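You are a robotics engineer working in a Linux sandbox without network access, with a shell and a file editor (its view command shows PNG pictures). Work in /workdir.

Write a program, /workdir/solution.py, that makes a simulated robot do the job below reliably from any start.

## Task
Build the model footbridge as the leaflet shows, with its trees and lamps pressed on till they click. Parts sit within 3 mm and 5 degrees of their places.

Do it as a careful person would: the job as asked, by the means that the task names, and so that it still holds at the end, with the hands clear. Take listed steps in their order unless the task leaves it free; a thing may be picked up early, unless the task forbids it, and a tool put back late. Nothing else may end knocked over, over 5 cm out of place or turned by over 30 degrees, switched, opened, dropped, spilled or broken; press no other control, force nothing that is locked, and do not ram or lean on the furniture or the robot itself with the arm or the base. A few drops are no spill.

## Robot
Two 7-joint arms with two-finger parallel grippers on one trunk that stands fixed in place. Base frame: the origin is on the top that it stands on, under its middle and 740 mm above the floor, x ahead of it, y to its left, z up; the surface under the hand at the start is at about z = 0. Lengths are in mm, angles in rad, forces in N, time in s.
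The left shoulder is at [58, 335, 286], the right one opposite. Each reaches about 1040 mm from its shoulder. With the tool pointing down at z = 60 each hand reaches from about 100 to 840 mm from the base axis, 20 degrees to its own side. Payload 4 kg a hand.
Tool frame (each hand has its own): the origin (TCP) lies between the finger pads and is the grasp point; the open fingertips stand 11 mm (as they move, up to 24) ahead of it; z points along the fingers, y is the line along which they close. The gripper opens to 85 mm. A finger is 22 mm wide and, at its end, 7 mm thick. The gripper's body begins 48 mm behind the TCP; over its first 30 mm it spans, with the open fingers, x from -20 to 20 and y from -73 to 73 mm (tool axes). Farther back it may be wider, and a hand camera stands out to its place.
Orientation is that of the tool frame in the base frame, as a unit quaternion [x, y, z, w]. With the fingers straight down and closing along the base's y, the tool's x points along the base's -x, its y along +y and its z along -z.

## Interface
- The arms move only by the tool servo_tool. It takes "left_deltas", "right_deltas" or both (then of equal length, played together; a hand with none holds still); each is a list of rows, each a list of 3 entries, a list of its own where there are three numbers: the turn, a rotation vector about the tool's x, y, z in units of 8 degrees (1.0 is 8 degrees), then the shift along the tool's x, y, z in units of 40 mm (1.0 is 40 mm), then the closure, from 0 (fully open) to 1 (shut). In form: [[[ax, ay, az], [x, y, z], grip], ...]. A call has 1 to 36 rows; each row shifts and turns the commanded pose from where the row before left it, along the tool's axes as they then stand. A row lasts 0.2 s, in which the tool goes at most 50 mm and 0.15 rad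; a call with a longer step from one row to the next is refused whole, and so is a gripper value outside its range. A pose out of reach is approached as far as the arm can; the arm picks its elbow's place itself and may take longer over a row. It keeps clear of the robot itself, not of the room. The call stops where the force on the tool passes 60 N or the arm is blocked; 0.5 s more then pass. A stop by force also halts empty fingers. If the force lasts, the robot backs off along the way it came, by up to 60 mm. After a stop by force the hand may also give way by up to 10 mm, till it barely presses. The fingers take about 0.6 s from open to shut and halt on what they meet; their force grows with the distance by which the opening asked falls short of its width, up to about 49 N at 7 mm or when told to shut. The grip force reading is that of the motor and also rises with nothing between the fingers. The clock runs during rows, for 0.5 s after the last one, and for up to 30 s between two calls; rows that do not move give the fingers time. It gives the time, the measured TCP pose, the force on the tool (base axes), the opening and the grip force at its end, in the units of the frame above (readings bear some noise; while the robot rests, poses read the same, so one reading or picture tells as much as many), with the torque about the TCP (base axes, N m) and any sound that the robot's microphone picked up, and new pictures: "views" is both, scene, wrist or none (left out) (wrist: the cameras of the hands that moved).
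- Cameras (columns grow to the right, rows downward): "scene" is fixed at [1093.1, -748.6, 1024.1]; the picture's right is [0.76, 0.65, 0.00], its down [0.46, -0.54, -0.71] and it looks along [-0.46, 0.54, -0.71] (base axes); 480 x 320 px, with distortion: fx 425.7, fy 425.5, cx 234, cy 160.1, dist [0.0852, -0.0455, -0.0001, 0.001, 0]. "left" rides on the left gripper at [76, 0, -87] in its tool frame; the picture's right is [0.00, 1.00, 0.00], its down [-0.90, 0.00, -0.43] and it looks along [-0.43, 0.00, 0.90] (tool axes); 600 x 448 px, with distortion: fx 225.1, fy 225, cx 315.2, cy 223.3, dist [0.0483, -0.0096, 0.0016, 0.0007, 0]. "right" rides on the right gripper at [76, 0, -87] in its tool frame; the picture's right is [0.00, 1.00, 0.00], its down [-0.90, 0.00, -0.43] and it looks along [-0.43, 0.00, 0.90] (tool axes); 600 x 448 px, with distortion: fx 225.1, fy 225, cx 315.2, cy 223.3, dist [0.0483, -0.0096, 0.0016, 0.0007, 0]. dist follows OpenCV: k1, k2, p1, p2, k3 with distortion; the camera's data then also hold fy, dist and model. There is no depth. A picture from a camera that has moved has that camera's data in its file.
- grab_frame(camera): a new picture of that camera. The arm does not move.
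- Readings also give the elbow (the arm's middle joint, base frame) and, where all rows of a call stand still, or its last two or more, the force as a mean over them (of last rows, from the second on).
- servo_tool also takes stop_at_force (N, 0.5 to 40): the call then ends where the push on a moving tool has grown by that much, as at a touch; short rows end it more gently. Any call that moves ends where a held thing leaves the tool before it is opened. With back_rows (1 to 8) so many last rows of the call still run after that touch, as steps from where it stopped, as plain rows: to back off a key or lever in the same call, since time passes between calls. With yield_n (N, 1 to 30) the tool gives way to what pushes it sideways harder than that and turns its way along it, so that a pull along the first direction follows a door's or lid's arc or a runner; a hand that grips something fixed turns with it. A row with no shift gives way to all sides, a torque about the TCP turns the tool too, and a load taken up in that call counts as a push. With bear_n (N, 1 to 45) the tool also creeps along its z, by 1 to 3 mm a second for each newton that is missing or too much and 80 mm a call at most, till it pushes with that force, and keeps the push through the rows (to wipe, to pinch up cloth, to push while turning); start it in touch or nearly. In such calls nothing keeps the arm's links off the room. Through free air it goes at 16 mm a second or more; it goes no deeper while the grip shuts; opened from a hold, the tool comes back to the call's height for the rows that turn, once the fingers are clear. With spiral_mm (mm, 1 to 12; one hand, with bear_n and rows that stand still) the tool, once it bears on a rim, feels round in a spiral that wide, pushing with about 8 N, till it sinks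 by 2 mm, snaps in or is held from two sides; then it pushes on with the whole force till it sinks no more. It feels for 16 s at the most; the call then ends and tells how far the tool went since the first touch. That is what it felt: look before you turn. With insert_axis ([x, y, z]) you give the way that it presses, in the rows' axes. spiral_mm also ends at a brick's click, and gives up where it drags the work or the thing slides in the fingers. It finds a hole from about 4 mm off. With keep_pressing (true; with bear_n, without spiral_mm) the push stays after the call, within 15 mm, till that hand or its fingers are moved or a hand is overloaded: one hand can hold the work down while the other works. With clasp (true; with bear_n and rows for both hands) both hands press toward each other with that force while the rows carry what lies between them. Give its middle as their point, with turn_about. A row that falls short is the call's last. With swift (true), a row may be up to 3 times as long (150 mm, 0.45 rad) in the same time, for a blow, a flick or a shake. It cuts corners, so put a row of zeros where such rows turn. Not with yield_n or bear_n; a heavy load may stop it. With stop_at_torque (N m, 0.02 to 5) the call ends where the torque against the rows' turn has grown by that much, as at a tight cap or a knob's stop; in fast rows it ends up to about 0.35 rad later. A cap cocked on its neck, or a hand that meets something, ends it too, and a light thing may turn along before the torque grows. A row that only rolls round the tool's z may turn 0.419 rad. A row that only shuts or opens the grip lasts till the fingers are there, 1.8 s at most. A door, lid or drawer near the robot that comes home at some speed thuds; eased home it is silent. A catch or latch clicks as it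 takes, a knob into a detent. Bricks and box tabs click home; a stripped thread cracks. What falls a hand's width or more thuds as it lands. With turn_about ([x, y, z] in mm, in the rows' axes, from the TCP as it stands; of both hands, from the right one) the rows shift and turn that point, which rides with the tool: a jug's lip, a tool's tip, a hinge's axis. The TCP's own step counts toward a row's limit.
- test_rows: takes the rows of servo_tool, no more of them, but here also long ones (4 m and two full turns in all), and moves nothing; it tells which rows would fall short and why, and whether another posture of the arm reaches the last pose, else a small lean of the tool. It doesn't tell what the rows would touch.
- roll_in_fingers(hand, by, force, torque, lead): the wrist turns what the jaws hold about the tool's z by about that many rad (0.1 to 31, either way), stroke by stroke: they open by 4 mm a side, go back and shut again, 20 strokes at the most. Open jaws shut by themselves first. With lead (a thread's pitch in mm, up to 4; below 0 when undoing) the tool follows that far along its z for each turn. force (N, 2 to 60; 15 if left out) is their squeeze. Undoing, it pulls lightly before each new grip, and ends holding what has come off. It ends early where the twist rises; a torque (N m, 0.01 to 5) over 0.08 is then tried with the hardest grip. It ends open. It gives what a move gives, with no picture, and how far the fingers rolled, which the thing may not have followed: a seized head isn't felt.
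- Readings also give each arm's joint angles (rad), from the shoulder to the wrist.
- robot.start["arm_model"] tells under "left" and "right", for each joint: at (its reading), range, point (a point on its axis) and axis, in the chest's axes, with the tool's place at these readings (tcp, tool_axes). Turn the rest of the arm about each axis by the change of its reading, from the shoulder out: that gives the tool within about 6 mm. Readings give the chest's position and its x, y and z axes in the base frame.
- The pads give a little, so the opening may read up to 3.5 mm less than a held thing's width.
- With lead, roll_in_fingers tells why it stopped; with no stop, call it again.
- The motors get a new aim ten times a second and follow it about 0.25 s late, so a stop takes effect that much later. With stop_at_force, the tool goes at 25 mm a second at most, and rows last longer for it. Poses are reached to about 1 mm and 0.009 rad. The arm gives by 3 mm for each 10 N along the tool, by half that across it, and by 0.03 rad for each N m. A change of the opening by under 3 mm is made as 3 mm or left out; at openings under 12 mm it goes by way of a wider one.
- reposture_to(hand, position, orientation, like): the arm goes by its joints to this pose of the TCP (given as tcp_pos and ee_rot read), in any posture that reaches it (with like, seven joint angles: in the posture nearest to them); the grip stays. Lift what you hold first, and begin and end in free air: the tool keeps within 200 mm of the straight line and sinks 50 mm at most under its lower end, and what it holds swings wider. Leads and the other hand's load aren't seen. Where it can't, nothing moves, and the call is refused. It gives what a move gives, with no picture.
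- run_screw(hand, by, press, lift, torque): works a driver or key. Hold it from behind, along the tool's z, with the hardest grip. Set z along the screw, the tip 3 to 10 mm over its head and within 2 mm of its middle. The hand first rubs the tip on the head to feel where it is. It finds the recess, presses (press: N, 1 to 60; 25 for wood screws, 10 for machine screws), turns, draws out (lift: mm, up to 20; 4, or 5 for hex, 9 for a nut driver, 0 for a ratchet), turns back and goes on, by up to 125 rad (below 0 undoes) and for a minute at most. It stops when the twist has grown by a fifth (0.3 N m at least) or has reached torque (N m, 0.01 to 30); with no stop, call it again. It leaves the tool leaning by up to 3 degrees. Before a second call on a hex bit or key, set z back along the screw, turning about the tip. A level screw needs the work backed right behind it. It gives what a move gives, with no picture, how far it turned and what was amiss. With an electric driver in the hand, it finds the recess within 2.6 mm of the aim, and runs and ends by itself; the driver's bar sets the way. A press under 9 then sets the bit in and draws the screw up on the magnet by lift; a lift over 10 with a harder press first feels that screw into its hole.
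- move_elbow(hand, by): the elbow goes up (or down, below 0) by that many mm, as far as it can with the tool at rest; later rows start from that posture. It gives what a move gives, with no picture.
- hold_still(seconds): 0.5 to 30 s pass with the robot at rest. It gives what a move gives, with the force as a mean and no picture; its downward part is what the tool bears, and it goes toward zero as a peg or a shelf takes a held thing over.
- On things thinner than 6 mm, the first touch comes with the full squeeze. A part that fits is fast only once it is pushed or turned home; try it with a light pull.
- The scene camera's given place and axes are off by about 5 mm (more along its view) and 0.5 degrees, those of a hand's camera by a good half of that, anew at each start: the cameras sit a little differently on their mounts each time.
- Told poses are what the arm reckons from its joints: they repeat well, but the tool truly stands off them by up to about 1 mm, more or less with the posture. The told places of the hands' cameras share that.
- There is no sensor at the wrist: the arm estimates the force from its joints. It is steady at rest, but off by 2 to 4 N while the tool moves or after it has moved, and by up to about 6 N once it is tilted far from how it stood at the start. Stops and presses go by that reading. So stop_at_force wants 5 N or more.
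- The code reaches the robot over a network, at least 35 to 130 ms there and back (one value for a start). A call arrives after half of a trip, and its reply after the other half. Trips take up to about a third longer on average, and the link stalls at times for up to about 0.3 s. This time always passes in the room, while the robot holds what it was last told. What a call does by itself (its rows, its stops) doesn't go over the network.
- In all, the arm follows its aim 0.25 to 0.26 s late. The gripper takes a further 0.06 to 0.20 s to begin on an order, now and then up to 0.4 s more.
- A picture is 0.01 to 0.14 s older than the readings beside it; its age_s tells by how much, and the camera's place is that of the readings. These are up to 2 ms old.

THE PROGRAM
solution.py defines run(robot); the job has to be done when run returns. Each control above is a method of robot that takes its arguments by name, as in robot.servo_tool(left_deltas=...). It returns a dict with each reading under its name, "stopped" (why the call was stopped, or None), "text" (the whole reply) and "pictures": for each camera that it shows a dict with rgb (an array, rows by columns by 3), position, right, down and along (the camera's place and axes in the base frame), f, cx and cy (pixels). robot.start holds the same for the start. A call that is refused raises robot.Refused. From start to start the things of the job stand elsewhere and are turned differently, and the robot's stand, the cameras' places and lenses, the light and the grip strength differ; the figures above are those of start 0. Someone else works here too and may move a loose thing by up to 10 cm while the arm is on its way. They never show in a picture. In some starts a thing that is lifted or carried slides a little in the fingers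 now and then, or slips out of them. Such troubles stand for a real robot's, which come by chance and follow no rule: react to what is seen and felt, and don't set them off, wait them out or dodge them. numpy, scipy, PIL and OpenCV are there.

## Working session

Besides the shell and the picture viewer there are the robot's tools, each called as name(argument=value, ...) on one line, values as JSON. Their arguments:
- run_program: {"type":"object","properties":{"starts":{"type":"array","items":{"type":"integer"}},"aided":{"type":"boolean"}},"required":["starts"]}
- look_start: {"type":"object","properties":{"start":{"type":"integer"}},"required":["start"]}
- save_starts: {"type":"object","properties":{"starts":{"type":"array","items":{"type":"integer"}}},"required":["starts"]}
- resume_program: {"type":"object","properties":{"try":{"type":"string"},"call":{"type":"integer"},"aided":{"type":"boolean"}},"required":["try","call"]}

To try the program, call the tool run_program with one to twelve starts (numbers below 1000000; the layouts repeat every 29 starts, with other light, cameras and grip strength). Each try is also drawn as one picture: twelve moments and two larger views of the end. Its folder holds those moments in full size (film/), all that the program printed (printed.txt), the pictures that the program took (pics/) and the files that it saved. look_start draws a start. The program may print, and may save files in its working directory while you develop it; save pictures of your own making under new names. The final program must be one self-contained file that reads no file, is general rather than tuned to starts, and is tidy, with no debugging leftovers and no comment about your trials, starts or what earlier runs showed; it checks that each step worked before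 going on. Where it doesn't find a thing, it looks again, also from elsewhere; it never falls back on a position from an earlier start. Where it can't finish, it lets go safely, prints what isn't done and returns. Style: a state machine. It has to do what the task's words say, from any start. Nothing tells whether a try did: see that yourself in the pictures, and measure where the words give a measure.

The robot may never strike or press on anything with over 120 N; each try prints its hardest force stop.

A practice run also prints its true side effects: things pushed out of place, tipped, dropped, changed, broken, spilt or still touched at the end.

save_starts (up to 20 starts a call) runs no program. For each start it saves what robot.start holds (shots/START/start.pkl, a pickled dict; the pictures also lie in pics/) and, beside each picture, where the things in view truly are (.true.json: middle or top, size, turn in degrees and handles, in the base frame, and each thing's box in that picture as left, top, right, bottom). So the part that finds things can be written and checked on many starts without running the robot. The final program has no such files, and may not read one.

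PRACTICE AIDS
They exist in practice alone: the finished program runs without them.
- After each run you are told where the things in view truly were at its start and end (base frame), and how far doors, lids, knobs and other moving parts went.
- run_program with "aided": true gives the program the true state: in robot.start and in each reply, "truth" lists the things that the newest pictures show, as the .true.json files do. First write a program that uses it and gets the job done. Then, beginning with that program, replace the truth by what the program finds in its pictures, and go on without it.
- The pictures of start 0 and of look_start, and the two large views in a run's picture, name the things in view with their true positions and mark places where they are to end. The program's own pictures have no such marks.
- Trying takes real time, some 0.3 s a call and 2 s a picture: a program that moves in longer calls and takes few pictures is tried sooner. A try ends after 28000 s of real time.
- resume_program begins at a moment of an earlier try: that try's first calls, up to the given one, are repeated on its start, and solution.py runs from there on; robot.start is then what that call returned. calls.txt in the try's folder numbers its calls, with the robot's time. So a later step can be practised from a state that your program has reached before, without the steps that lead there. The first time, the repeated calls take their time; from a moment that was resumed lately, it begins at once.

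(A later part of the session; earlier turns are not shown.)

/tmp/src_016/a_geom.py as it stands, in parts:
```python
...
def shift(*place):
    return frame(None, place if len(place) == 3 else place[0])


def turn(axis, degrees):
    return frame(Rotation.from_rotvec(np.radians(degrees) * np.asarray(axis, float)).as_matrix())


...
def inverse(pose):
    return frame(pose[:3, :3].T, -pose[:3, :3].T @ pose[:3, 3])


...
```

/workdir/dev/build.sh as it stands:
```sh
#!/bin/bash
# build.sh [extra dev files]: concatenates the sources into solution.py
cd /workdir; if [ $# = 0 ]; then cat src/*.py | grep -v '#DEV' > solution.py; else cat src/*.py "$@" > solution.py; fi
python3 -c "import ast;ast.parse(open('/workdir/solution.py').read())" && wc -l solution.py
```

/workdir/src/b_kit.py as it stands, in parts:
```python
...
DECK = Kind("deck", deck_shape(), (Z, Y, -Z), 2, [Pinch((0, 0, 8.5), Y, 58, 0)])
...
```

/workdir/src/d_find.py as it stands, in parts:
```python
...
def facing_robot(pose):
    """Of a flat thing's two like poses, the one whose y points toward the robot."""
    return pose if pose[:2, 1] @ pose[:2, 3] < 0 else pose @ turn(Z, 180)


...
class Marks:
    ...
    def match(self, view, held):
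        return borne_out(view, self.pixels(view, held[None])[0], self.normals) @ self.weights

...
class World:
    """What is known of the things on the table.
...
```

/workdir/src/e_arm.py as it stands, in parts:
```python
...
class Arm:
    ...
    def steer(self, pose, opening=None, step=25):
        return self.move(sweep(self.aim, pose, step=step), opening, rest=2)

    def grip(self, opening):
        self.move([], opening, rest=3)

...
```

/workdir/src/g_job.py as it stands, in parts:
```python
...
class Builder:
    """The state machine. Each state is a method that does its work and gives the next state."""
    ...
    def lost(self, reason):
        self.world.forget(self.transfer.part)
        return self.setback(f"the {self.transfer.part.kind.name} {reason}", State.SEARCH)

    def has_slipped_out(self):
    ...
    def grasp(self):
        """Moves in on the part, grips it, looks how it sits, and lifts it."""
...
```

```bash
cd /workdir; dev/build.sh dev/hooks.py; python - <<'E'
import os,re
best={}
for d in sorted(os.listdir('/workdir/runs')):
    m=re.match(r'(\d+)_start(\d+)',d)
    if m and int(m[1])>=11 and os.path.exists('/workdir/runs/%s/snaps.pkl'%d) and os.path.exists('/workdir/runs/%s/v025.png'%d): best[int(m[2])%29]=d
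print(len(best),sorted(best)); open('/tmp/layouts.txt','w').write(' '.join(best[k] for k in sorted(best)))
E
cat /tmp/layouts.txt; (OMP_NUM_THREADS=1 OPENBLAS_NUM_THREADS=1 nohup python dev/l6.py $(cat /tmp/layouts.txt) > /tmp/l6.out 2>&1 &)
```

```text
2389 solution.py
25 [0, 1, 2, 3, 4, 5, 6, 7, 8, 9, 10, 11, 12, 13, 15, 16, 17, 19, 20, 22, 23, 24, 26, 27, 28]
016_start29 017_start1 018_start2 017_start3 018_start62 016_start34 018_start35 016_start36 017_start8 016_start38 017_start10 018_start40 013_start12 013_start13 013_start15 013_start16 017_start17 016_start48 013_start49 012_start22 016_start52 012_start24 012_start26 013_start27 016_start57
```

run_program(starts=[40,69])

```text
start 40: the program ran to its end; ended at 1011 s after 502 calls; force stops 0; side effects: none; picture: runs/019_start40/film.png
truly, at the start (base frame, mm): bridge baseboard middle [371.0, -11.0, 25.0], turned 135.0 degrees; bridge deck middle [481.0, 99.0, 20.0], turned 135.0 degrees; bridge pier middle [233.0, 226.0, 36.0], turned 135.0 degrees; bridge stair middle [115.0, 79.0, 32.0], turned 51.0 degrees; bridge truss middle [626.0, -194.0, 55.0], turned -135.0 degrees; bridge pier middle [157.0, 296.0, 36.0], turned -113.0 degrees; bridge stair middle [1.0, 230.0, 30.0], turned -91.0 degrees; bridge truss middle [665.0, -233.0, 55.0], turned -135.0 degrees; cross beam middle [654.0, 6.0, 17.0], turned 58.0 degrees; cross beam middle [704.0, -55.0, 17.0], turned 43.0 degrees; cross beam middle [498.0, -235.0, 17.0], turned -128.0 degrees; model street lamp middle [368.0, 233.0, 54.0], turned 135.0 degrees; model tree middle [314.0, 350.0, 27.0], turned -122.0 degrees; model street lamp middle [329.0, 272.0, 54.0], turned 135.0 degrees; model tree middle [201.0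, 348.0, 27.0], turned -85.0 degrees; bridge project board middle [421.0, 39.0, 11.0], turned 135.0 degrees
truly, at the end (base frame, mm): bridge baseboard middle [371.0, -11.0, 25.0], turned 135.0 degrees; bridge deck middle [371.0, -11.0, 72.0], turned 135.0 degrees; bridge pier middle [296.0, 63.0, 52.0], turned 135.0 degrees; bridge stair middle [482.0, -122.0, 54.0], turned 135.0 degrees; bridge truss middle [355.0, -26.0, 111.0], turned -45.0 degrees; bridge pier middle [445.0, -85.0, 52.0], turned 135.0 degrees; bridge stair middle [260.0, 99.0, 54.0], turned -45.0 degrees; bridge truss middle [387.0, 5.0, 111.0], turned -45.0 degrees; cross beam middle [421.0, -60.0, 149.0], turned -45.0 degrees; cross beam middle [321.0, 39.0, 149.0], turned 135.0 degrees; cross beam middle [371.0, -11.0, 149.0], turned -45.0 degrees; model street lamp middle [529.0, -94.0, 70.0], turned 135.0 degrees; model tree middle [220.0, 64.0, 73.0], turned 3.0 degrees; model street lamp middle [288.0, 146.0, 70.0], turned 132.0 degrees; model tree middle [447.0, -162.0, 73.0], turned 125.0 degrees; orange t-shirt middle [512.0, -540.0, 39.0], its own corners (two of the hem, then the upper outer ends) [[458.0, -480.0, 6.0], [525.0, -521.0, 5.0], [454.0, -621.0, 5.0], [521.0, -446.0, 7.0]], the middle of its top edge [540.0, -642.0, 6.0], 17% lying open
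The footbridge is built.
views 110 calls 305 cpu 394

start 69: the program ran to its end; ended at 1043 s after 501 calls; force stops 0; side effects: none; picture: runs/019_start69/film.png
truly, at the start (base frame, mm): bridge baseboard middle [371.0, -11.0, 25.0], turned 135.0 degrees; bridge deck middle [481.0, 99.0, 20.0], turned 135.0 degrees; bridge pier middle [233.0, 226.0, 36.0], turned 135.0 degrees; bridge stair middle [115.0, 79.0, 32.0], turned 51.0 degrees; bridge truss middle [626.0, -194.0, 55.0], turned -135.0 degrees; bridge pier middle [157.0, 296.0, 36.0], turned -113.0 degrees; bridge stair middle [1.0, 230.0, 30.0], turned -91.0 degrees; bridge truss middle [665.0, -233.0, 55.0], turned -135.0 degrees; cross beam middle [654.0, 6.0, 17.0], turned 58.0 degrees; cross beam middle [704.0, -55.0, 17.0], turned 43.0 degrees; cross beam middle [498.0, -235.0, 17.0], turned -128.0 degrees; model street lamp middle [368.0, 233.0, 54.0], turned 135.0 degrees; model tree middle [314.0, 350.0, 27.0], turned -122.0 degrees; model street lamp middle [329.0, 272.0, 54.0], turned 135.0 degrees; model tree middle [201.0, 348.0, 27.0], turned -85.0 degrees; bridge project board middle [421.0, 39.0, 11.0], turned 135.0 degrees
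truly, at the end (base frame, mm): bridge baseboard middle [371.0, -11.0, 25.0], turned 135.0 degrees; bridge deck middle [371.0, -11.0, 72.0], turned 135.0 degrees; bridge pier middle [297.0, 63.0, 52.0], turned 135.0 degrees; bridge stair middle [260.0, 100.0, 54.0], turned -45.0 degrees; bridge truss middle [355.0, -27.0, 111.0], turned -45.0 degrees; bridge pier middle [445.0, -86.0, 52.0], turned 135.0 degrees; bridge stair middle [482.0, -122.0, 54.0], turned 135.0 degrees; bridge truss middle [386.0, 5.0, 111.0], turned -45.0 degrees; cross beam middle [321.0, 38.0, 149.0], turned -45.0 degrees; cross beam middle [421.0, -60.0, 149.0], turned 135.0 degrees; cross beam middle [371.0, -11.0, 149.0], turned -45.0 degrees; model street lamp middle [529.0, -94.0, 70.0], turned 135.0 degrees; model tree middle [220.0, 64.0, 73.0], turned 3.0 degrees; model street lamp middle [288.0, 146.0, 70.0], turned 135.0 degrees; model tree middle [447.0, -162.0, 73.0], turned 126.0 degrees; orange t-shirt middle [512.0, -540.0, 39.0], its own corners (two of the hem, then the upper outer ends) [[458.0, -480.0, 6.0], [525.0, -521.0, 5.0], [454.0, -621.0, 5.0], [521.0, -446.0, 7.0]], the middle of its top edge [540.0, -642.0, 6.0], 17% lying open
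Setback: the stair isn't where it was
The footbridge is built.
views 110 calls 300 cpu 368
```

```bash
cd /workdir; cat /tmp/l6.out | cut -c1-200; grep -n "plan\|SETBACK\|CANT\|NO DRIVE" runs/019_start40/log.txt | cut -c1-200; pgrep -af l6.py
```

```text
016_start29 parts 14 min support 0.61 47s
   1 stair [311. 221.  17.] right [ 603.71 -168.15   29.01] e[-90.     0.    89.98] cost 99 width 40 open 58/48 lean 0/0 tcp [ 10. -12.  31.] 12s
   1 stair [ 578. -168.   29.] right [ 578.21 -183.15   12.01] e[ 0.    0.   29.98] cost 164 width 20 open 38/28 lean 30/60 tcp [ 20. -18.  59.] 11s
   1 tree [459. 194.  27.] left [443.19 191.85  12.  ] e[ 0.    0.   29.98] cost 74 width 30 open 48/38 lean 30/60 tcp [15. -0. 64.] 3s
   1 tree [550. 354.  18.] left [578.2  -63.15  12.01] e[ 0.    0.   89.98] cost 118 width 30 open 48/38 lean 39/60 tcp [15.  0. 64.] 2s
   transfers 18
017_start1 parts 14 min support 0.61 72s
   1 tree [419. 212.  27.] left [378.42 142.18  12.  ] e[   0.      0.   -120.01] cost 71 width 30 open 48/38 lean 45/45 tcp [13. -0. 68.] 5s
/workdir/dev/l6.py:14: UserWarning: Gimbal lock detected. Setting third angle to zero since it is not possible to uniquely determine all angles.
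  if not j.place or j.cost>60 or len(B2)==1: print('  ',pl.patience,tshow(j,w),'%.0fs'%(time.time()-t0),flush=True)
   1 tree [414. 409.  15.] left [528.48 -82.8   27.2 ] e[ 89.99 -90.     0.  ] cost 64 width 30 open 48/38 lean 0/0 tcp [13.  0. 55.] 6s
   1 tree [ 528. -128.   27.] right [ 528.49 -187.8    12.  ] e[ 0.    0.   89.99] cost 81 width 30 open 48/38 lean 45/45 tcp [13. -0. 68.] 1s
   transfers 17
018_start2 parts 14 min support 0.54 98s
   1 tree [371. 183.  27.] right [413.18 192.76  12.01] e[   0.      0.   -119.97] cost 69 width 30 open 48/38 lean 47/45 tcp [ 9.  2. 64.] 3s
   1 tree [376. 328.  27.] left [413.18 192.76  12.01] e[ 0.    0.   60.03] cost 106 width 30 open 48/38 lean 45/45 tcp [13.  0. 68.] 2s
   transfers 16
017_start3 parts 14 min support 0.57 45s
   1 tree [657. 316.  27.] left [457.91 192.47  12.11] e[  0.     0.   120.17] cost 92 width 30 open 48/38 lean 30/60 tcp [15.  0. 64.] 7s
   1 tree [371. 260.  27.] right [ 578.14 -137.45   12.07] e[  0.     0.   -89.83] cost 108 width 30 open 48/38 lean 30/60 tcp [15. -0. 64.] 2s
   transfers 16
018_start62 parts 14 min support 0.63 72s
   1 tree [372. 244.  27.] left [413.07 237.21  12.  ] e[ 0.    0.   59.92] cost 74 width 30 open 48/38 lean 30/60 tcp [15. -0. 64.] 5s
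   1 tree [544. 351.  17.] left [547.95  42.13  12.02] e[  0.     0.   119.92] cost 114 width 30 open 48/38 lean 54/45 tcp [13. -0. 68.] 3s
   transfers 16
016_start34 parts 14 min support 0.57 49s
   1 tree [579. 370.  15.] left [437.17 194.57  12.02] e[   0.      0.   -120.67] cost 81 width 30 open 48/38 lean 45/45 tcp [13. -0. 68.] 3s
   1 tree [642. 322.  27.] left [569.82 -16.94  27.22] e[ 89.33 -90.     0.  ] cost 56 width 30 open 48/38 lean 0/0 tcp [13.  0. 55.] 3s
   1 tree [569. -62.  27.] right [ 568.45 -136.93   12.02] e[ 0.    0.   89.33] cost 83 width 30 open 48/38 lean 45/45 tcp [13. -0. 68.] 1s
   transfers 17
018_start35 parts 14 min support 0.62 48s
   1 tree [671. 343.  21.] left [420.63 231.31  27.21] e[119.95 -90.     0.  ] cost 39 width 30 open 48/38 lean 4/15 tcp [12.  0. 52.] 12s
   1 tree [443. 192.  27.] left [428.1  192.31  12.01] e[ 0.    0.   59.95] cost 73 width 30 open 48/38 lean 30/60 tcp [15. -0. 64.] 6s
   1 tree [613. 323.  27.] left [578.16 -17.68  27.23] e[ 89.95 -90.     0.  ] cost 64 width 30 open 48/38 lean 0/0 tcp [18.  0. 55.] 8s
   1 tree [578. -63.  27.] right [ 578.13 -137.68   12.03] e[ 0.    0.   89.95] cost 83 width 30 open 48/38 lean 45/45 tcp [13. -0. 68.] 2s
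   transfers 18
016_start36 parts 14 min support 0.53 96s
   1 tree [462. 281.  27.] left [427.94 192.15  12.09] e[ 0.   0.  60.1] cost 72 width 30 open 48/38 lean 45/45 tcp [13.  0. 68.] 3s
   1 tree [673. 209.  27.] left [578.   -77.81  12.07] e[ 0.   0.  90.1] cost 103 width 30 open 48/38 lean 45/45 tcp [13.  0. 68.] 2s
   transfers 16
017_start8 parts 14 min support 0.61 50s
   1 stair [660. 291.  35.] left [ 578.44 -203.26   12.03] e[  0.     0.   -30.18] cost 58 width 34 open 52/42 lean 10/15 tcp [11.  0. 36.] 4s
   1 tree [573. 306.  19.] left [444.46 142.14  12.01] e[ 0.    0.   29.82] cost 73 width 30 open 48/38 lean 36/45 tcp [12.  3. 68.] 3s
   1 tree [500. 373.  15.] left [ 578.71 -113.26   12.03] e[ 0.    0.   89.82] cost 111 width 30 open 48/38 lean 45/45 tcp [13.  0. 68.] 2s
   transfers 17
016_start38 parts 14 min support 0.63 46s
   1 tree [467. 315.  27.] right [ 593.09 -213.1    12.07] e[  0.     0.   -84.52] cost 102 width 30 open 48/38 lean 30/60 tcp [15. -0. 64.] 3s
   1 tree [651. 369.  15.] left [552.4   87.11  27.19] e[-84.52 -90.     0.  ] cost 34 width 30 open 48/38 lean 0/0 tcp [13. -0. 55.] 4s
   1 tree [548. 132.  27.] left [563.1 101.9  12. ] e[  0.     0.   155.48] cost 69 width 30 open 48/38 lean 45/45 tcp [13.  0. 68.] 2s
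   transfers 17
017_start10 parts 14 min support 0.68 46s
   1 tree [344. 187.  22.] left seat cost 97 width 30 open 48/38 lean 60/15 tcp [ 5. -0. 75.] 1s
   1 tree [682. 360.  15.] left [578.33 -17.78  27.29] e[ 89.97 -90.     0.  ] cost 58 width 30 open 48/38 lean 0/0 tcp [13.  0. 55.] 4s
   1 tree [578. -63.  27.] right [ 578.49 -137.78   12.08] e[  0.     0.   -60.03] cost 85 width 30 open 48/38 lean 45/45 tcp [13. -0. 68.] 2s
   transfers 16
018_start40 parts 14 min support 0.56 62s
   1 stair [115.  79.  32.] right [156.83 145.23  12.03] e[  0.     0.   165.16] cost 27 width 34 open 52/42 lean 3/15 tcp [17.  0. 36.] 17s
   NO PLAN stair
stair [  0. 229.  29.] axis [-0.34  0.01  0.94]
   right (20, -75):OK (20, -60):OK (20, -45):OK (20, -30):OK (20, -15):OK (20, 0):OK (20, 15):OK (20, 30):OK (30, -75):ik (30, -60):OK (30, -45):OK (30, -30):OK (30, -15):OK (30, 0):OK (30, 15):OK (30
   left (20, -75):ik (20, -60):ik (20, -45):ik (20, -30):ik (20, -15):ik (20, 0):ik (20, 15):ik (20, 30):ik (30, -75):ik (30, -60):ik (30, -45):ik (30, -30):ik (30, -15):ik (30, 0):ik (30, 15):ik (30,
   transfers 6
013_start12 parts 14 min support 0.61 44s
   1 tree [456. 197.  27.] left [443.37 192.28  12.04] e[ 0.    0.   60.04] cost 69 width 30 open 48/38 lean 45/45 tcp [13. -0. 68.] 3s
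   1 tree [403. 303.  27.] left [413.37 192.29  12.04] e[ 0.    0.   60.04] cost 104 width 30 open 48/38 lean 45/45 tcp [13.  0. 68.] 2s
   transfers 16
013_start13 parts 14 min support 0.58 44s
   1 tree [563. 321.  27.] left [445.73 193.32  11.98] e[   0.      0.   -120.27] cost 78 width 30 open 48/38 lean 45/45 tcp [13. -0. 68.] 3s
   1 tree [488. 387.  15.] left [ 579.64 -122.15   12.06] e[ 0.    0.   89.73] cost 123 width 30 open 40/38 lean 30/60 tcp [15.  0. 64.] 2s
   transfers 16
013_start15 parts 14 min support 0.56 41s
64:  plan pier [234. 226.  36.] right place 0 cost 10 width 30 open 48/38 lean 0/0 cam 45/45 tcp in part [ 0.    0.   36.74]
80:  hold: from planned [ 0.3   0.44 -0.66] r[ 0.36 -0.03  0.06] support 0.69
87:  hold: from planned [ 0.3   0.44 -0.7 ] r[0.39 0.08 0.05] support 0.67
104:  plan pier [158. 295.  36.] right place 1 cost 44 width 30 open 48/38 lean 15/15 cam -23/-135 tcp in part [ 0.    3.3  36.31]
118:  hold: from planned [-0.95  0.44 -0.51] r[ 0.1  -0.11 -0.13] support 0.70
125:  hold: from planned [-0.84  0.43 -0.62] r[ 0.18 -0.03 -0.21] support 0.78
143:  plan deck [481.  99.  20.] left place 2 cost 16 width 58 open 76/66 lean 0/0 cam -45/-45 tcp in part [ 0.    0.   22.07]
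159:  hold: from planned [-0.22  0.37  0.7 ] r[-0.01  0.16 -0.04] support 0.60
166:  hold: from planned [-0.08  0.44  0.83] r[ 0.08  0.2  -0.07] support 0.63
187:  plan stair [115.  79.  32.] right place [157.1 144.9  12. ] e[  0.    0.  164.9] cost 27 width 34 open 52/42 lean 3/15 cam 51/165 tcp in part [17.2   0.   35.96]
202:  hold: from planned [0.96 0.52 1.28] r[-0.03 -0.84 -0.06] support 0.83
220:  plan stair [157. 144.  37.] right place 4 cost 24 width 34 open 52/42 lean 0/0 cam -15/-45 tcp in part [14.    0.   41.38]
234:  hold: from planned [0.01 0.37 0.27] r[ 0.06  0.04 -0.1 ] support 0.54
241:  hold: from planned [-0.18  0.41  0.3 ] r[ 0.11  0.23 -0.29] support 0.54
257:  plan!BOLD stair [  1. 230.  29.] right place 3 cost 29 width 34 open 52/42 lean 21/0 cam 88/135 tcp in part [ 6.    0.   30.38]
260:  NO DRIVE right [-22.7 224.6  92. ] e[159.4  -0.   88. ] [-0.51  0.21 -0.03  1.55  0.01  1.39  0.48] {}
261:  NO DRIVE right [-22.7 224.6  92. ] e[159.4  -0.   88. ] [-0.51  0.21 -0.03  1.55  0.01  1.39  0.48] {}
274:  hold: from planned [ 0.17  0.26 -0.98] r[0.07 0.02 0.4 ] support 0.62
277:  NO DRIVE right [264.6  95.7  80.5] e[179.7  -0.2 135.4] [ 1.59  1.   -0.56  1.31  0.86  1.23 -0.83] {}
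282:  hold: from planned [ 0.14  0.28 -1.07] r[0.2  0.25 0.33] support 0.58
296:  plan truss [ 626. -195.   55.] right place 5 cost 10 width 6 open 24/14 lean 0/0 cam -135/-45 tcp in part [ 0.    0.   79.44]
311:  hold: from planned [-0.33  0.44  0.25] r[ 0.31 -0.27  0.03] support 0.74
318:  hold: from planned [-0.33  0.46  0.16] r[ 0.28 -0.27 -0.04] support 0.77
337:  plan truss [ 665. -234.   55.] right place 6 cost 11 width 6 open 24/14 lean 0/0 cam 45/135 tcp in part [ 0.    0.   79.44]
351:  hold: from planned [ 0.4   0.35 -0.66] r[-0.04  0.15  0.02] support 0.77
358:  hold: from planned [ 0.42  0.42 -0.81] r[ 0.1   0.17 -0.03] support 0.73
377:  plan cross beam [ 498. -235.   17.] right place 7 cost 39 width 14 open 32/22 lean 0/0 cam -38/45 tcp in part [ 0.    0.   26.49]
391:  hold: from planned [ 0.48  0.39 -0.81] r[ 0.17 -0.26 -0.17] support 0.75
398:  hold: from planned [ 0.42  0.53 -0.81] r[ 0.13 -0.33 -0.37] support 0.82
414:  plan cross beam [655.   6.  17.] left place 9 cost 44 width 14 open 32/22 lean 0/0 cam -32/-135 tcp in part [ 0.    0.   26.49]
428:  hold: from planned [-0.09  0.38 -0.71] r[ 0.16 -0.38  0.19] support 0.71
435:  hold: from planned [-0.14  0.32 -0.79] r[ 0.17 -0.29  0.17] support 0.72
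451:  plan cross beam [705. -55.  17.] right place 8 cost 60 width 58 open 76/66 lean 0/0 cam 44/135 tcp in part [-6.    0.   21.57]
465:  hold: from planned [0.12 0.34 0.34] r[-0.05  0.07  0.32] support 0.68
472:  hold: from planned [-0.04  0.39  0.44] r[-0.04 -0.13  0.24] support 0.72
488:  plan tree [315. 350.  27.] left place [232.2 165.2  23. ] e[ -0.  -84.9 -15. ] cost 33 width 30 open 48/38 lean 15/20 cam -32/-15 tcp in part [12.31 -0.   51.7 ]
503:  hold: from planned [-0.82  0.4  -0.02] r[ 0.18  0.07 -0.06] support 0.62
521:  plan tree [188. 180.  26.] right place [146.5 134.3  27.2] e[-135.  -90.    0.] cost 23 width 30 open 48/38 lean 0/0 cam 165/45 tcp in part [12.74  0.   55.  ]
536:  hold: from planned [ 0.11  0.32 -1.25] r[-0.01 -0.44  0.01] support 0.82
554:  plan tree [177. 168.  27.] left place [167.7 155.5  12. ] e[ 0.  0. 15.] cost 66 width 30 open 48/38 lean 46/45 cam -135/15 tcp in part [12.55 -0.   67.55]
570:  hold: from planned [-0.78  0.43  1.09] r[-0.1  -0.46  0.03] support 0.69
588:  plan tree [166. 156.  56.] right place 10 cost 8 width 30 open 48/38 lean 2/0 cam -165/-165 tcp in part [ 0.    0.   67.74]
603:  hold: from planned [-0.36  0.59 -0.34] r[ 0.6  -0.39 -0.08] support 0.79
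610:  hold: from planned [-0.44  0.64 -0.31] r[ 0.61 -0.43 -0.08] support 0.71
628:  plan tree [201. 348.  27.] right place [508.3  -4.7  27.2] e[-74.8 -90.    0. ] cost 67 width 30 open 48/38 lean 15/15 cam 5/-75 tcp in part [17.14 -4.59 55.  ]
642:  hold: from planned [-0.32  0.4  -0.21] r[ 0.04 -0.2   0.04] support 0.68
660:  plan tree [497.  39.  27.] left place [517.7  17.6  12. ] e[  0.    0.  135.2] cost 80 width 30 open 48/38 lean 45/45 cam 105/-45 tcp in part [12.55  0.   67.55]
674:  hold: from planned [-1.06  0.86 -0.16] r[ 0.11  0.   -0.08] support 0.62
692:  plan tree [518.  18.  56.] right place 11 cost 10 width 30 open 48/38 lean 0/0 cam -45/-45 tcp in part [ 0.    0.   67.74]
707:  hold: from planned [ 0.61  0.3  -0.21] r[-0.3  -0.12  0.17] support 0.77
714:  hold: from planned [ 0.56  0.3  -0.24] r[-0.32 -0.09  0.17] support 0.73
731:  plan lamp [329. 272.  54.] left place 12 cost 4 width 16 open 34/24 lean 0/0 cam -165/-165 tcp in part [ 0.    0.   89.45]
745:  hold: from planned [-0.13  0.45 -0.77] r[0.13 0.01 0.09] support 0.70
752:  hold: from planned [-0.25  0.42 -0.59] r[0.13 0.02 0.09] support 0.71
768:  plan lamp [368. 234.  54.] left place 13 cost 11 width 16 open 34/24 lean 0/0 cam -45/-45 tcp in part [ 0.    0.   89.45]
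781:  hold: from planned [-0.09  0.48 -0.34] r[ 0.58  0.13 -0.14] support 0.70
788:  hold: from planned [-0.32  0.58 -0.23] r[ 0.62  0.27 -0.13] support 0.65
```

```bash
cd /workdir; cat dev/x_drop.py; cat dev/build.sh; cat dev/lg.sh; cp -r src /tmp/src_019; grep -l "slipped out" runs/01[1-9]*/log.txt | while read f; do echo $f $(grep "SETBACK" $f | sed 's/SETBACK//' | tr '\n' ';' | cut -c1-200); done
```

```text
# ---- stress test: lets parts fall on their way, and skips steps
DROPS=dict(DROPS); RNG=[None]
def open_places(self):
    return next(filter(None,([p for p in self.steps[i] if p.part is None] for i in STEPS)),[])
World.open_places=open_places
old_carry=Builder.carry
def carry_(self):
    j=self.transfer; k=j.part.kind.name
    if RNG[0] is None: RNG[0]=np.random.default_rng(int(abs(self.arms[0].mount.error[0,3])*1e5))
    if j.place and DROPS.get(k,0)>0 and RNG[0].random()<CHANCE:
        DROPS[k]-=1; arm=j.arm
        for o in self.arms:
            if o is not arm: self.park(o)
        path=next(self.planner.routes(arm,arm.joints,arm.aim,j.hover(self.world),j,400),None)
        if path:
            n=RNG[0].integers(1,len(path)+1); arm.move(path[:n]); arm.grip(j.grasp.width+14); arm.grip(0)
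            log('  DROPPED',k,n,len(path),carry(arm.tool@j.held,j.part.kind.shape.middle)); print('dropped',k,carry(arm.tool@j.held,j.part.kind.shape.middle).round())
            if self.has_slipped_out(): return self.lost('slipped out')
    return old_carry(self)
Builder.carry=carry_
#!/bin/bash
# build.sh [extra dev files]: concatenates the sources into solution.py
cd /workdir; if [ $# = 0 ]; then cat src/*.py | grep -v '#DEV' > solution.py; else cat src/*.py "$@" > solution.py; fi
python3 -c "import ast;ast.parse(open('/workdir/solution.py').read())" && wc -l solution.py
#!/bin/bash
# lg.sh run pattern before after [nth]: log lines round the nth match
f=$(ls -d /workdir/runs/$1*/ | head -1)log.txt; [ -d /workdir/runs/$1 ] && f=/workdir/runs/$1/log.txt; n=$(grep -n "$2" $f | sed -n "${5:-1}p" | cut -d: -f1); a=$((n-$3)); [ $a -lt 1 ] && a=1
sed -n "${a},$((n+$4))p" $f | grep -v "^  view\|^  cpu" | sed 's/\[ */[/g; s/ *\]/]/g; s/  */ /g; s/\. / /g; s/\.\]/]/g; s/stopped in row \([0-9]*\) ([a-z]* hand)/row\1/; s/support/s/' | cut -c1-200
runs/011_start2/log.txt the stair slipped out; the lamp slid in the fingers; the lamp stood on a rim; the lamp stood on a rim; the lamp slid in the fingers; the lamp stood on a rim; the lamp slid in the finger
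runs/012_start20/log.txt the pier slipped out; the stair slid in the fingers; no tree is to be had; no tree is to be had; no tree is to be had; no tree is to be had; no tree is to be had; no tree is to be had
runs/012_start23/log.txt the truss slipped out; the truss was not free to be taken; no truss is to be had; things have moved; no truss is to be had; no truss is to be had; the truss isn't where it was; the tr
runs/012_start5/log.txt the pier slipped out; the lamp slid in the fingers;
runs/012_start6/log.txt the pier isn't where it was; the pier slipped out; the tree didn't stay;
runs/013_start13/log.txt the pier slipped out; the truss slipped out;
runs/013_start27/log.txt the pier slid in the fingers; no stair is to be had; no stair is to be had; no stair is to be had; the stair slid in the fingers; the stair slipped out; the truss stood on a rim; the
runs/013_start49/log.txt the deck slid in the fingers; the tree slipped out;
runs/017_start1/log.txt the deck isn't where it was; the truss slipped out; the truss isn't where it was;
runs/017_start10/log.txt the pier isn't where it was; the pier slid in the fingers; the deck slipped out; the truss slipped out; the truss slipped out;
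runs/017_start17/log.txt the truss slipped out;
runs/017_start2/log.txt the pier isn't where it was; the pier stood on a rim; the deck slipped out; no deck is to be had; no deck is to be had; no deck is to be had; no deck is to be had; no deck is to be ha
runs/017_start3/log.txt the truss slipped out; the truss slid in the fingers; the truss didn't stay; no truss is to be had; the truss isn't where it was; no truss is to be had; no truss is to be had; no trus
runs/017_start8/log.txt the truss slipped out;
runs/018_start2/log.txt the pier slipped out; the pier slipped out; the pier slid in the fingers; the pier didn't stay; the tree slid in the fingers;
```

```bash
cd /workdir; dev/lg.sh 017_start2 "deck slipped" 22 40; dev/lg.sh 017_start10 "deck slipped" 6 22
```

```text
CHOOSE
 plan deck [580 -142 20] right place 2 cost 18 width 58 open 76/66 lean 0/0 cam -86/-90 tcp in part [0 0 22.07]
APPROACH
 t210.9 l tcp[400 514.1 330.6] w85.1 g0 F[1 -1 -1] 
 t215.4 r tcp[580.1 -142.8 63.7] w75.9 g0 F[-0 2 1] 
 settle: change 0.8 0.1 s 0.60 1422
 settle: change 0.3 0.1 s 0.24 1422
 settle: change 1.3 0.1 s 0.60 1422
GRASP
 t216.9 r tcp[580.1 -142.8 63.8] w76.4 g0 F[-0 2 1] 
 t219.0 r tcp[579.6 -142.4 32.7] w75.9 g0 F[-0 2 3] 
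 t220.1 r tcp[579.7 -142.4 33.7] w61.2 g0 F[0 1 2] 
 t221.7 r tcp[580.1 -142.1 33.7] w56.8 g50 F[-1 2 2] 
 hold: from planned [-0.54 0.2 -0.04] r[0.01 0.12 -0.23] s 0.59
 t223.3 r tcp[579.8 -142.5 54.5] w56.8 g50 F[-2 1 -0] 
CARRY
 t225.0 r tcp[501.6 -98.3 126.8] w0.0 g39 F[-1 2 1] row5: the held thing left the tool {'heard': 'thud'}
 NO DRIVE right [455.2 -70.1 112.7] e[-179.7 0.2 -90.2] [0.86 0.68 0.62 1.61 -0.45 0.99 -1.65] {}
 t226.9 r tcp[501.6 -98.2 127] w65.5 g0 F[-0 2 1] 
 FORGET deck [502 -98 112]
 SETBACK the deck slipped out
SEARCH
 t234.7 r tcp[501.9 -98.2 162.8] w85.1 g0 F[-1 2 1] 
 t235.7 r tcp[501.9 -98.2 162.9] w85.1 g0 F[-1 2 1] 
 t239.5 r tcp[501.7 -98.2 163.3] w85.1 g0 F[1 3 2] 
 t243.4 r tcp[501.8 -97.7 162.6] w85.1 g0 F[-1 1 0] 
 t247.2 r tcp[501.6 -97.9 163] w85.1 g0 F[-1 2 2] 
 part truss [504.8 -379.6 54.7] [-0 -0 0] 0.54 c0.76
 part truss [504.7 -434.6 54.7] [-0 -0 -179.9] 0.55 c0.83
 part stair [451.8 267.6 37.5] [0 -0 -10.4] 0.58 c0.97
 part stair [681.3 288.8 37.5] [0 0 -102.9] 0.68 c0.90
 part tree [371.2 182.8 27.2] [-0 -90 103.8] 0.68 c0.78
 part tree [376.2 327.2 27.2] [180 -90 -99.2] 0.63 c0.77
 part cross beam [480.7 -316.9 16.5] [-0 0 -75.3] 0.67 c0.88
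 part cross beam [671.9 -192.7 16.5] [-0 -0 15.7] 0.72 c0.93
 part cross beam [669 -357.2 16.5] [0 0 -154.1] 0.64 c0.88
 part lamp [625.3 105.7 54] [0 -0 90] 0.77 c0.31
 part lamp [625.3 160.8 54] [0 -0 90] 0.79 c0.17
 part deck [564.4 -136.5 19.5] [-0 0 93.2] 0.57 c0.94
CHOOSE
 t261.0 r tcp[403.1 -515.6 331.2] w85.1 g0 F[-1 2 1] 
FREE
 DRAG ('right', '[564.4 -136.5 51.2] e[180 0 0]', array([25., 0., 0]))
 t269.6 r tcp[565.9 -135.4 72.5] w0.0 g41 F[0 2 3] 
 t272.6 r tcp[566.2 -135.5 50.6] w0.0 g41 F[-3 0 5] 
 t273.9 r tcp[565.5 -135.3 88.9] w0.0 g41 F[-2 1 0] 
 t275.6 r tcp[565.5 -135.4 88.7] w85.1 g0 F[-2 1 0] 
 FORGET deck [564 -137 19]
 SETBACK no deck is to be had
SEARCH
 t282.7 r tcp[494.8 -164.1 142] w85.1 g0 F[-1 2 4] 
 t290.7 r tcp[561.1 -138.1 160.9] w85.1 g0 F[-0 2 0] 
 t292.5 r tcp[564.7 -137 161.7] w85.1 g0 F[-1 1 1] 
 t296.4 r tcp[564.2 -136.6 161.2] w85.1 g0 F[-0 2 2] 
 t224.2 r tcp[617.5 -130.3 55.2] w56.8 g36 F[-0 1 -2] 
CARRY
 t225.8 r tcp[536.5 -99.2 129] w0.0 g30 F[0 0 0] row5: the held thing left the tool 
 NO DRIVE right [455 -69.7 112.5] e[179.9 0.1 -89.9] [0.73 0.72 0.48 1.48 -0.36 1.03 -1.61] {}
 t227.6 r tcp[536.5 -99.1 128.9] w65.9 g0 F[0 2 0] 
 FORGET deck [536 -99 114]
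 SETBACK the deck slipped out
SEARCH
 t235.4 r tcp[536.9 -99.1 162] w84.8 g0 F[1 0 -1] 
 t236.2 r tcp[537 -99.2 162] w84.8 g0 F[1 0 -1] 
 t240.1 r tcp[536.6 -99.4 161.8] w84.8 g0 F[2 0 -0] 
 t244.0 r tcp[536.7 -99.5 162.1] w84.8 g0 F[0 2 0] 
 t247.9 r tcp[536.6 -99.2 161.4] w84.8 g0 F[-0 1 -0] 
 part truss [505.9 -379.5 54.6] [-0 -0 0.1] 0.68 c0.79
 part truss [506 -434.6 54.7] [0 -0 0.1] 0.69 c0.83
 part stair [340.9 245.5 33.3] [-0 15.8 -161.9] 0.78 c0.88
 part stair [604 360.7 25.5] [0 -0 -28.3] 0.70 c0.85
 part tree [344.1 186.5 21.9] [0 -74.6 -178.2] 0.72 c0.70
 part tree [682.2 359.8 15.2] [180 -90 21.2] 0.80 c0.82
 part cross beam [423.8 -342.6 16.5] [0 0 -117.1] 0.81 c0.82
 part cross beam [616.1 -288.2 16.5] [0 -0 110.3] 0.79 c0.92
 part cross beam [675.2 -346.2 16.5] [0 -0 -106.8] 0.83 c0.94
 part lamp [624.6 104.5 54] [0 0 90] 0.79 c0.39
 part lamp [624.7 159.6 54] [0 -0 90] 0.82 c0.24
 part deck [611 -131.4 19.5] [-0 0 -74.8] 0.75 c0.93
```

View /workdir/runs/017_start2/film.png

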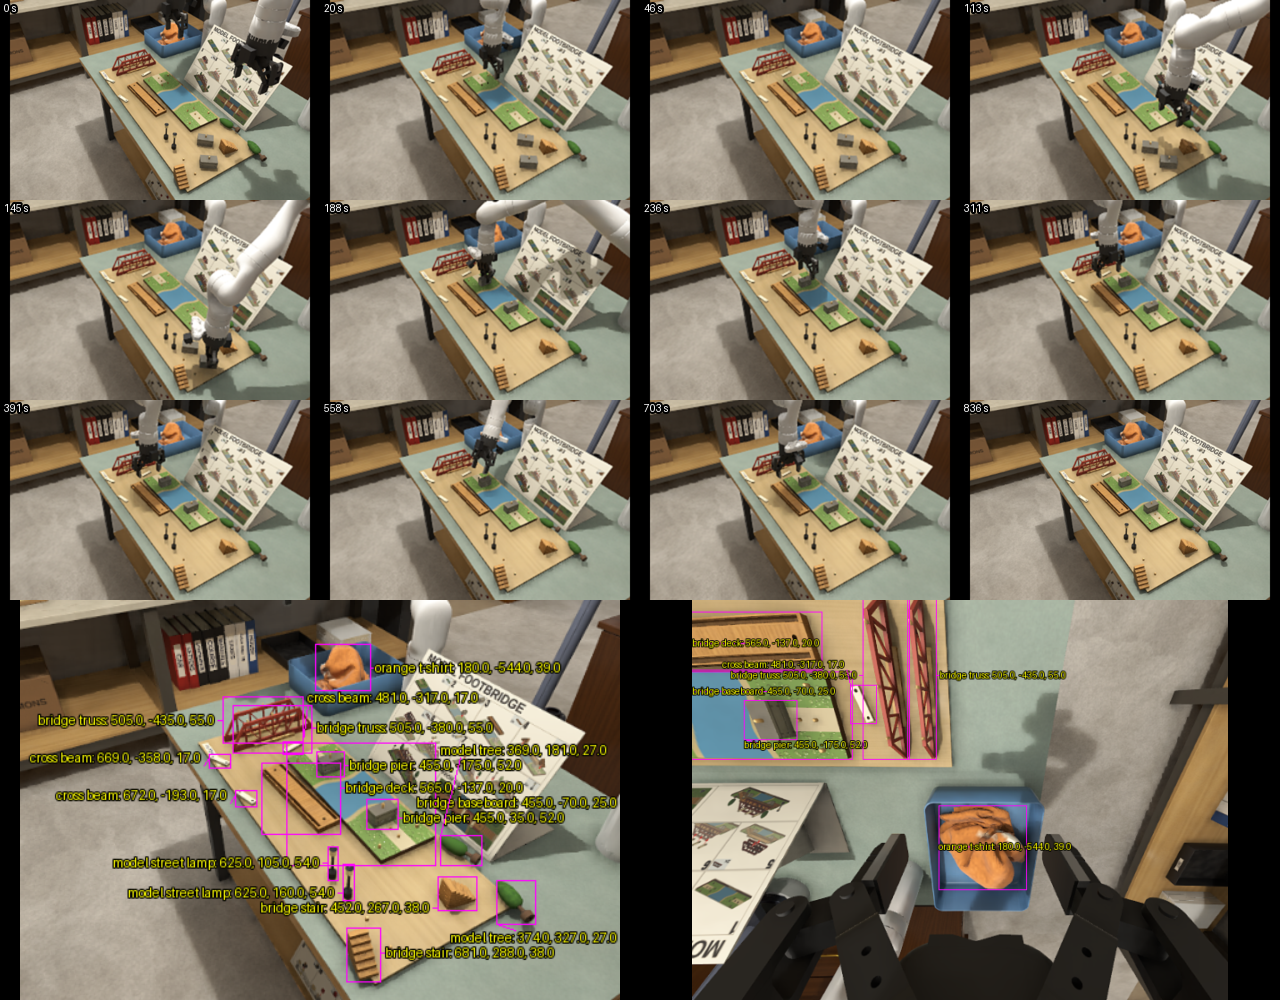

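```bash
cd /workdir; cat > dev/x_drag.py <<'E'

# ---- stress test: lets the deck fall right beside the baseboard
DONE_=[False]
def open_places(self):
    return next(filter(None,([p for p in self.steps[i] if p.part is None] for i in (0,1))),[])
World.open_places=open_places
old_carry=Builder.carry
def carry_(self):
    j=self.transfer; w=self.world
    if j.place and j.part.kind is DECK and not DONE_[0]:
        DONE_[0]=True; arm=j.arm; bench=facing_robot(w.baseboard); rng=np.random.default_rng(int(abs(self.arms[0].mount.error[0,3])*1e5))
        local=inverse(bench)@j.origin
        pose=bench@shift(np.clip(local[0,3],-70,70),-99-rng.uniform(2,9),14)@turn(Z,180*(local[0,0]<0)+rng.uniform(-1,1))
        arm.steer(shift(0,0,20)@arm.aim); arm.steer(pose@inverse(j.held)); arm.grip(j.grasp.width+14); arm.grip(0)
        if self.has_slipped_out(): return self.lost('slipped out')
    return old_carry(self)
Builder.carry=carry_
E
dev/build.sh dev/hooks.py dev/x_drag.py
```

```text
2406 solution.py
```

run_program(starts=[2,7,12])

```text
start 2: the program ran to its end; ended at 871 s after 388 calls; force stops 0; side effects: none; picture: runs/020_start2/film.png
truly, at the start (base frame, mm): bridge baseboard middle [455.0, -70.0, 25.0], turned 90.0 degrees; bridge deck middle [580.0, -142.0, 20.0], turned 94.0 degrees; bridge pier middle [510.0, 201.0, 36.0], turned -130.0 degrees; bridge stair middle [452.0, 267.0, 38.0], turned -11.0 degrees; bridge truss middle [505.0, -380.0, 55.0], turned -180.0 degrees; bridge pier middle [563.0, 283.0, 36.0], turned 56.0 degrees; bridge stair middle [681.0, 288.0, 38.0], turned -103.0 degrees; bridge truss middle [505.0, -435.0, 55.0], turned -180.0 degrees; cross beam middle [481.0, -317.0, 17.0], turned -75.0 degrees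; cross beam middle [669.0, -358.0, 17.0], turned -154.0 degrees; cross beam middle [672.0, -193.0, 17.0], turned -164.0 degrees; model street lamp middle [625.0, 105.0, 54.0], turned 90.0 degrees; model tree middle [377.0, 326.0, 27.0], turned 81.0 degrees; model street lamp middle [625.0, 160.0, 54.0], turned 90.0 degrees; model tree middle [371.0, 182.0, 27.0], turned 104.0 degrees; bridge project board middle [525.0, -70.0, 11.0], turned 90.0 degrees
truly, at the end (base frame, mm): bridge baseboard middle [455.0, -70.0, 25.0], turned 90.0 degrees; bridge deck middle [455.0, -70.0, 72.0], turned 90.0 degrees; bridge pier middle [455.0, 35.0, 52.0], turned 90.0 degrees; bridge stair middle [452.0, 267.0, 38.0], turned -11.0 degrees; bridge truss middle [505.0, -380.0, 55.0], turned -180.0 degrees; bridge pier middle [455.0, -175.0, 52.0], turned -90.0 degrees; bridge stair middle [681.0, 288.0, 38.0], turned -103.0 degrees; bridge truss middle [505.0, -435.0, 55.0], turned -180.0 degrees; cross beam middle [481.0, -317.0, 17.0], turned -75.0 degrees; cross beam middle [669.0, -358.0, 17.0], turned -154.0 degrees; cross beam middle [672.0, -193.0, 17.0], turned -164.0 degrees; model street lamp middle [625.0, 105.0, 54.0], turned 90.0 degrees; model tree middle [374.0, 327.0, 27.0], turned 170.0 degrees; model street lamp middle [625.0, 160.0, 54.0], turned 90.0 degrees; model tree middle [369.0, 181.0, 27.0], turned -166.0 degrees; orange t-shirt middle [180.0, -544.0, 39.0], its own corners (two of the hem, then the upper outer ends) [[185.0, -463.0, 6.0], [203.0, -539.0, 5.0], [82.0, -560.0, 5.0], [253.0, -483.0, 7.0]], the middle of its top edge [127.0, -636.0, 6.0], 17% lying open
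Setback: the pier stood on a rim
Setback: the deck slipped out
Setback: no deck is to be had
Setback: no deck is to be had
Setback: no deck is to be had
Setback: no deck is to be had
Setback: no deck is to be had
Setback: no deck is to be had
Setback: no deck is to be had
Setback: no deck is to be had
Setback: no deck is to be had
Setback: no deck is to be had
Setback: no deck is to be had
  return _methods._mean(a, axis=axis, dtype=dtype,
  ret = ret.dtype.type(ret / rcount)
Not in place: stair, stair, truss, truss, cross beam, cross beam, cross beam, tree, tree, lamp, lamp
views 92 calls 191 cpu 274

start 7: the program ran to its end; ended at 876 s after 384 calls; force stops 0; side effects: none; picture: runs/020_start7/film.png
truly, at the start (base frame, mm): bridge baseboard middle [455.0, -70.0, 25.0], turned 90.0 degrees; bridge deck middle [610.0, -70.0, 20.0], turned 90.0 degrees; bridge pier middle [566.0, 213.0, 36.0], turned 156.0 degrees; bridge stair middle [379.0, 171.0, 38.0], turned 5.0 degrees; bridge truss middle [505.0, -380.0, 55.0], turned -180.0 degrees; bridge pier middle [525.0, 275.0, 36.0], turned 90.0 degrees; bridge stair middle [401.0, 378.0, 26.0], turned -87.0 degrees; bridge truss middle [505.0, -435.0, 55.0], turned -180.0 degrees; cross beam middle [668.0, -268.0, 17.0], turned -85.0 degrees; cross beam middle [679.0, -126.0, 17.0], turned -146.0 degrees; cross beam middle [502.0, -308.0, 17.0], turned -45.0 degrees; model street lamp middle [625.0, 105.0, 54.0], turned 90.0 degrees; model tree middle [462.0, 280.0, 27.0], turned 124.0 degrees; model street lamp middle [625.0, 160.0, 54.0], turned 90.0 degrees; model tree middle [674.0, 208.0, 27.0], turned -106.0 degrees; bridge project board middle [525.0, -70.0, 11.0], turned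 90.0 degrees
truly, at the end (base frame, mm): bridge baseboard middle [455.0, -70.0, 25.0], turned 90.0 degrees; bridge deck middle [559.0, -70.0, 20.0], turned 91.0 degrees; bridge pier middle [455.0, 35.0, 52.0], turned 90.0 degrees; bridge stair middle [379.0, 171.0, 38.0], turned 5.0 degrees; bridge truss middle [505.0, -380.0, 55.0], turned -180.0 degrees; bridge pier middle [455.0, -175.0, 52.0], turned 90.0 degrees; bridge stair middle [401.0, 378.0, 26.0], turned -87.0 degrees; bridge truss middle [505.0, -435.0, 55.0], turned -180.0 degrees; cross beam middle [668.0, -268.0, 17.0], turned -85.0 degrees; cross beam middle [679.0, -126.0, 17.0], turned -146.0 degrees; cross beam middle [502.0, -308.0, 17.0], turned -45.0 degrees; model street lamp middle [625.0, 105.0, 54.0], turned 90.0 degrees; model tree middle [460.0, 279.0, 27.0], turned -147.0 degrees; model street lamp middle [625.0, 160.0, 54.0], turned 90.0 degrees; model tree middle [672.0, 209.0, 27.0], turned 164.0 degrees; orange t-shirt middle [180.0, -544.0, 39.0], its own corners (two of the hem, then the upper outer ends) [[185.0, -463.0, 6.0], [203.0, -539.0, 5.0], [82.0, -560.0, 5.0], [253.0, -483.0, 7.0]], the middle of its top edge [127.0, -636.0, 6.0], 17% lying open
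Setback: the pier isn't where it was
Setback: things have moved
Setback: the deck slipped out
Setback: no deck is to be had
Setback: no deck is to be had
Setback: no deck is to be had
Setback: no deck is to be had
Setback: no deck is to be had
Setback: no deck is to be had
Setback: no deck is to be had
Setback: no deck is to be had
Setback: no deck is to be had
Setback: no deck is to be had
Setback: no deck is to be had
Setback: no deck is to be had
Setback: no deck is to be had
Not in place: deck, stair, stair, truss, truss, cross beam, cross beam, cross beam, tree, tree, lamp, lamp
views 94 calls 180 cpu 278

start 12: the program ran to its end; ended at 866 s after 360 calls; force stops 0; side effects: none; picture: runs/020_start12/film.png
truly, at the start (base frame, mm): bridge baseboard middle [455.0, -70.0, 25.0], turned 90.0 degrees; bridge deck middle [610.0, -70.0, 20.0], turned 90.0 degrees; bridge pier middle [525.0, 195.0, 36.0], turned 90.0 degrees; bridge stair middle [547.0, 378.0, 26.0], turned -76.0 degrees; bridge truss middle [505.0, -380.0, 55.0], turned -180.0 degrees; bridge pier middle [507.0, 296.0, 36.0], turned 74.0 degrees; bridge stair middle [338.0, 269.0, 26.0], turned -69.0 degrees; bridge truss middle [505.0, -435.0, 55.0], turned -180.0 degrees; cross beam middle [423.0, -339.0, 17.0], turned 52.0 degrees; cross beam middle [659.0, -251.0, 17.0], turned -114.0 degrees; cross beam middle [564.0, -239.0, 17.0], turned 16.0 degrees; model street lamp middle [625.0, 105.0, 54.0], turned 90.0 degrees; model tree middle [403.0, 303.0, 27.0], turned 171.0 degrees; model street lamp middle [625.0, 160.0, 54.0], turned 90.0 degrees; model tree middle [456.0, 197.0, 27.0], turned 170.0 degrees; bridge project board middle [525.0, -70.0,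 11.0], turned 90.0 degrees
truly, at the end (base frame, mm): bridge baseboard middle [455.0, -70.0, 25.0], turned 90.0 degrees; bridge deck middle [562.0, -69.0, 20.0], turned 89.0 degrees; bridge pier middle [455.0, 35.0, 52.0], turned 90.0 degrees; bridge stair middle [547.0, 378.0, 26.0], turned -76.0 degrees; bridge truss middle [505.0, -380.0, 55.0], turned -180.0 degrees; bridge pier middle [455.0, -175.0, 52.0], turned -90.0 degrees; bridge stair middle [338.0, 269.0, 26.0], turned -69.0 degrees; bridge truss middle [505.0, -435.0, 55.0], turned -180.0 degrees; cross beam middle [423.0, -339.0, 17.0], turned 52.0 degrees; cross beam middle [659.0, -251.0, 17.0], turned -114.0 degrees; cross beam middle [564.0, -239.0, 17.0], turned 16.0 degrees; model street lamp middle [625.0, 105.0, 54.0], turned 90.0 degrees; model tree middle [401.0, 301.0, 27.0], turned -139.0 degrees; model street lamp middle [625.0, 160.0, 54.0], turned 90.0 degrees; model tree middle [455.0, 196.0, 27.0], turned -120.0 degrees; orange t-shirt middle [180.0, -544.0, 39.0], its own corners (two of the hem, then the upper outer ends) [[185.0, -463.0, 6.0], [203.0, -539.0, 5.0], [82.0, -560.0, 5.0], [253.0, -483.0, 7.0]], the middle of its top edge [128.0, -636.0, 6.0], 17% lying open
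Setback: the deck slipped out
Setback: no deck is to be had
Setback: no deck is to be had
Setback: no deck is to be had
Setback: no deck is to be had
Setback: no deck is to be had
Setback: no deck is to be had
Setback: no deck is to be had
Setback: no deck is to be had
Setback: no deck is to be had
Setback: no deck is to be had
Setback: no deck is to be had
Setback: no deck is to be had
Setback: no deck is to be had
Not in place: deck, stair, stair, truss, truss, cross beam, cross beam, cross beam, tree, tree, lamp, lamp
views 84 calls 175 cpu 279
```

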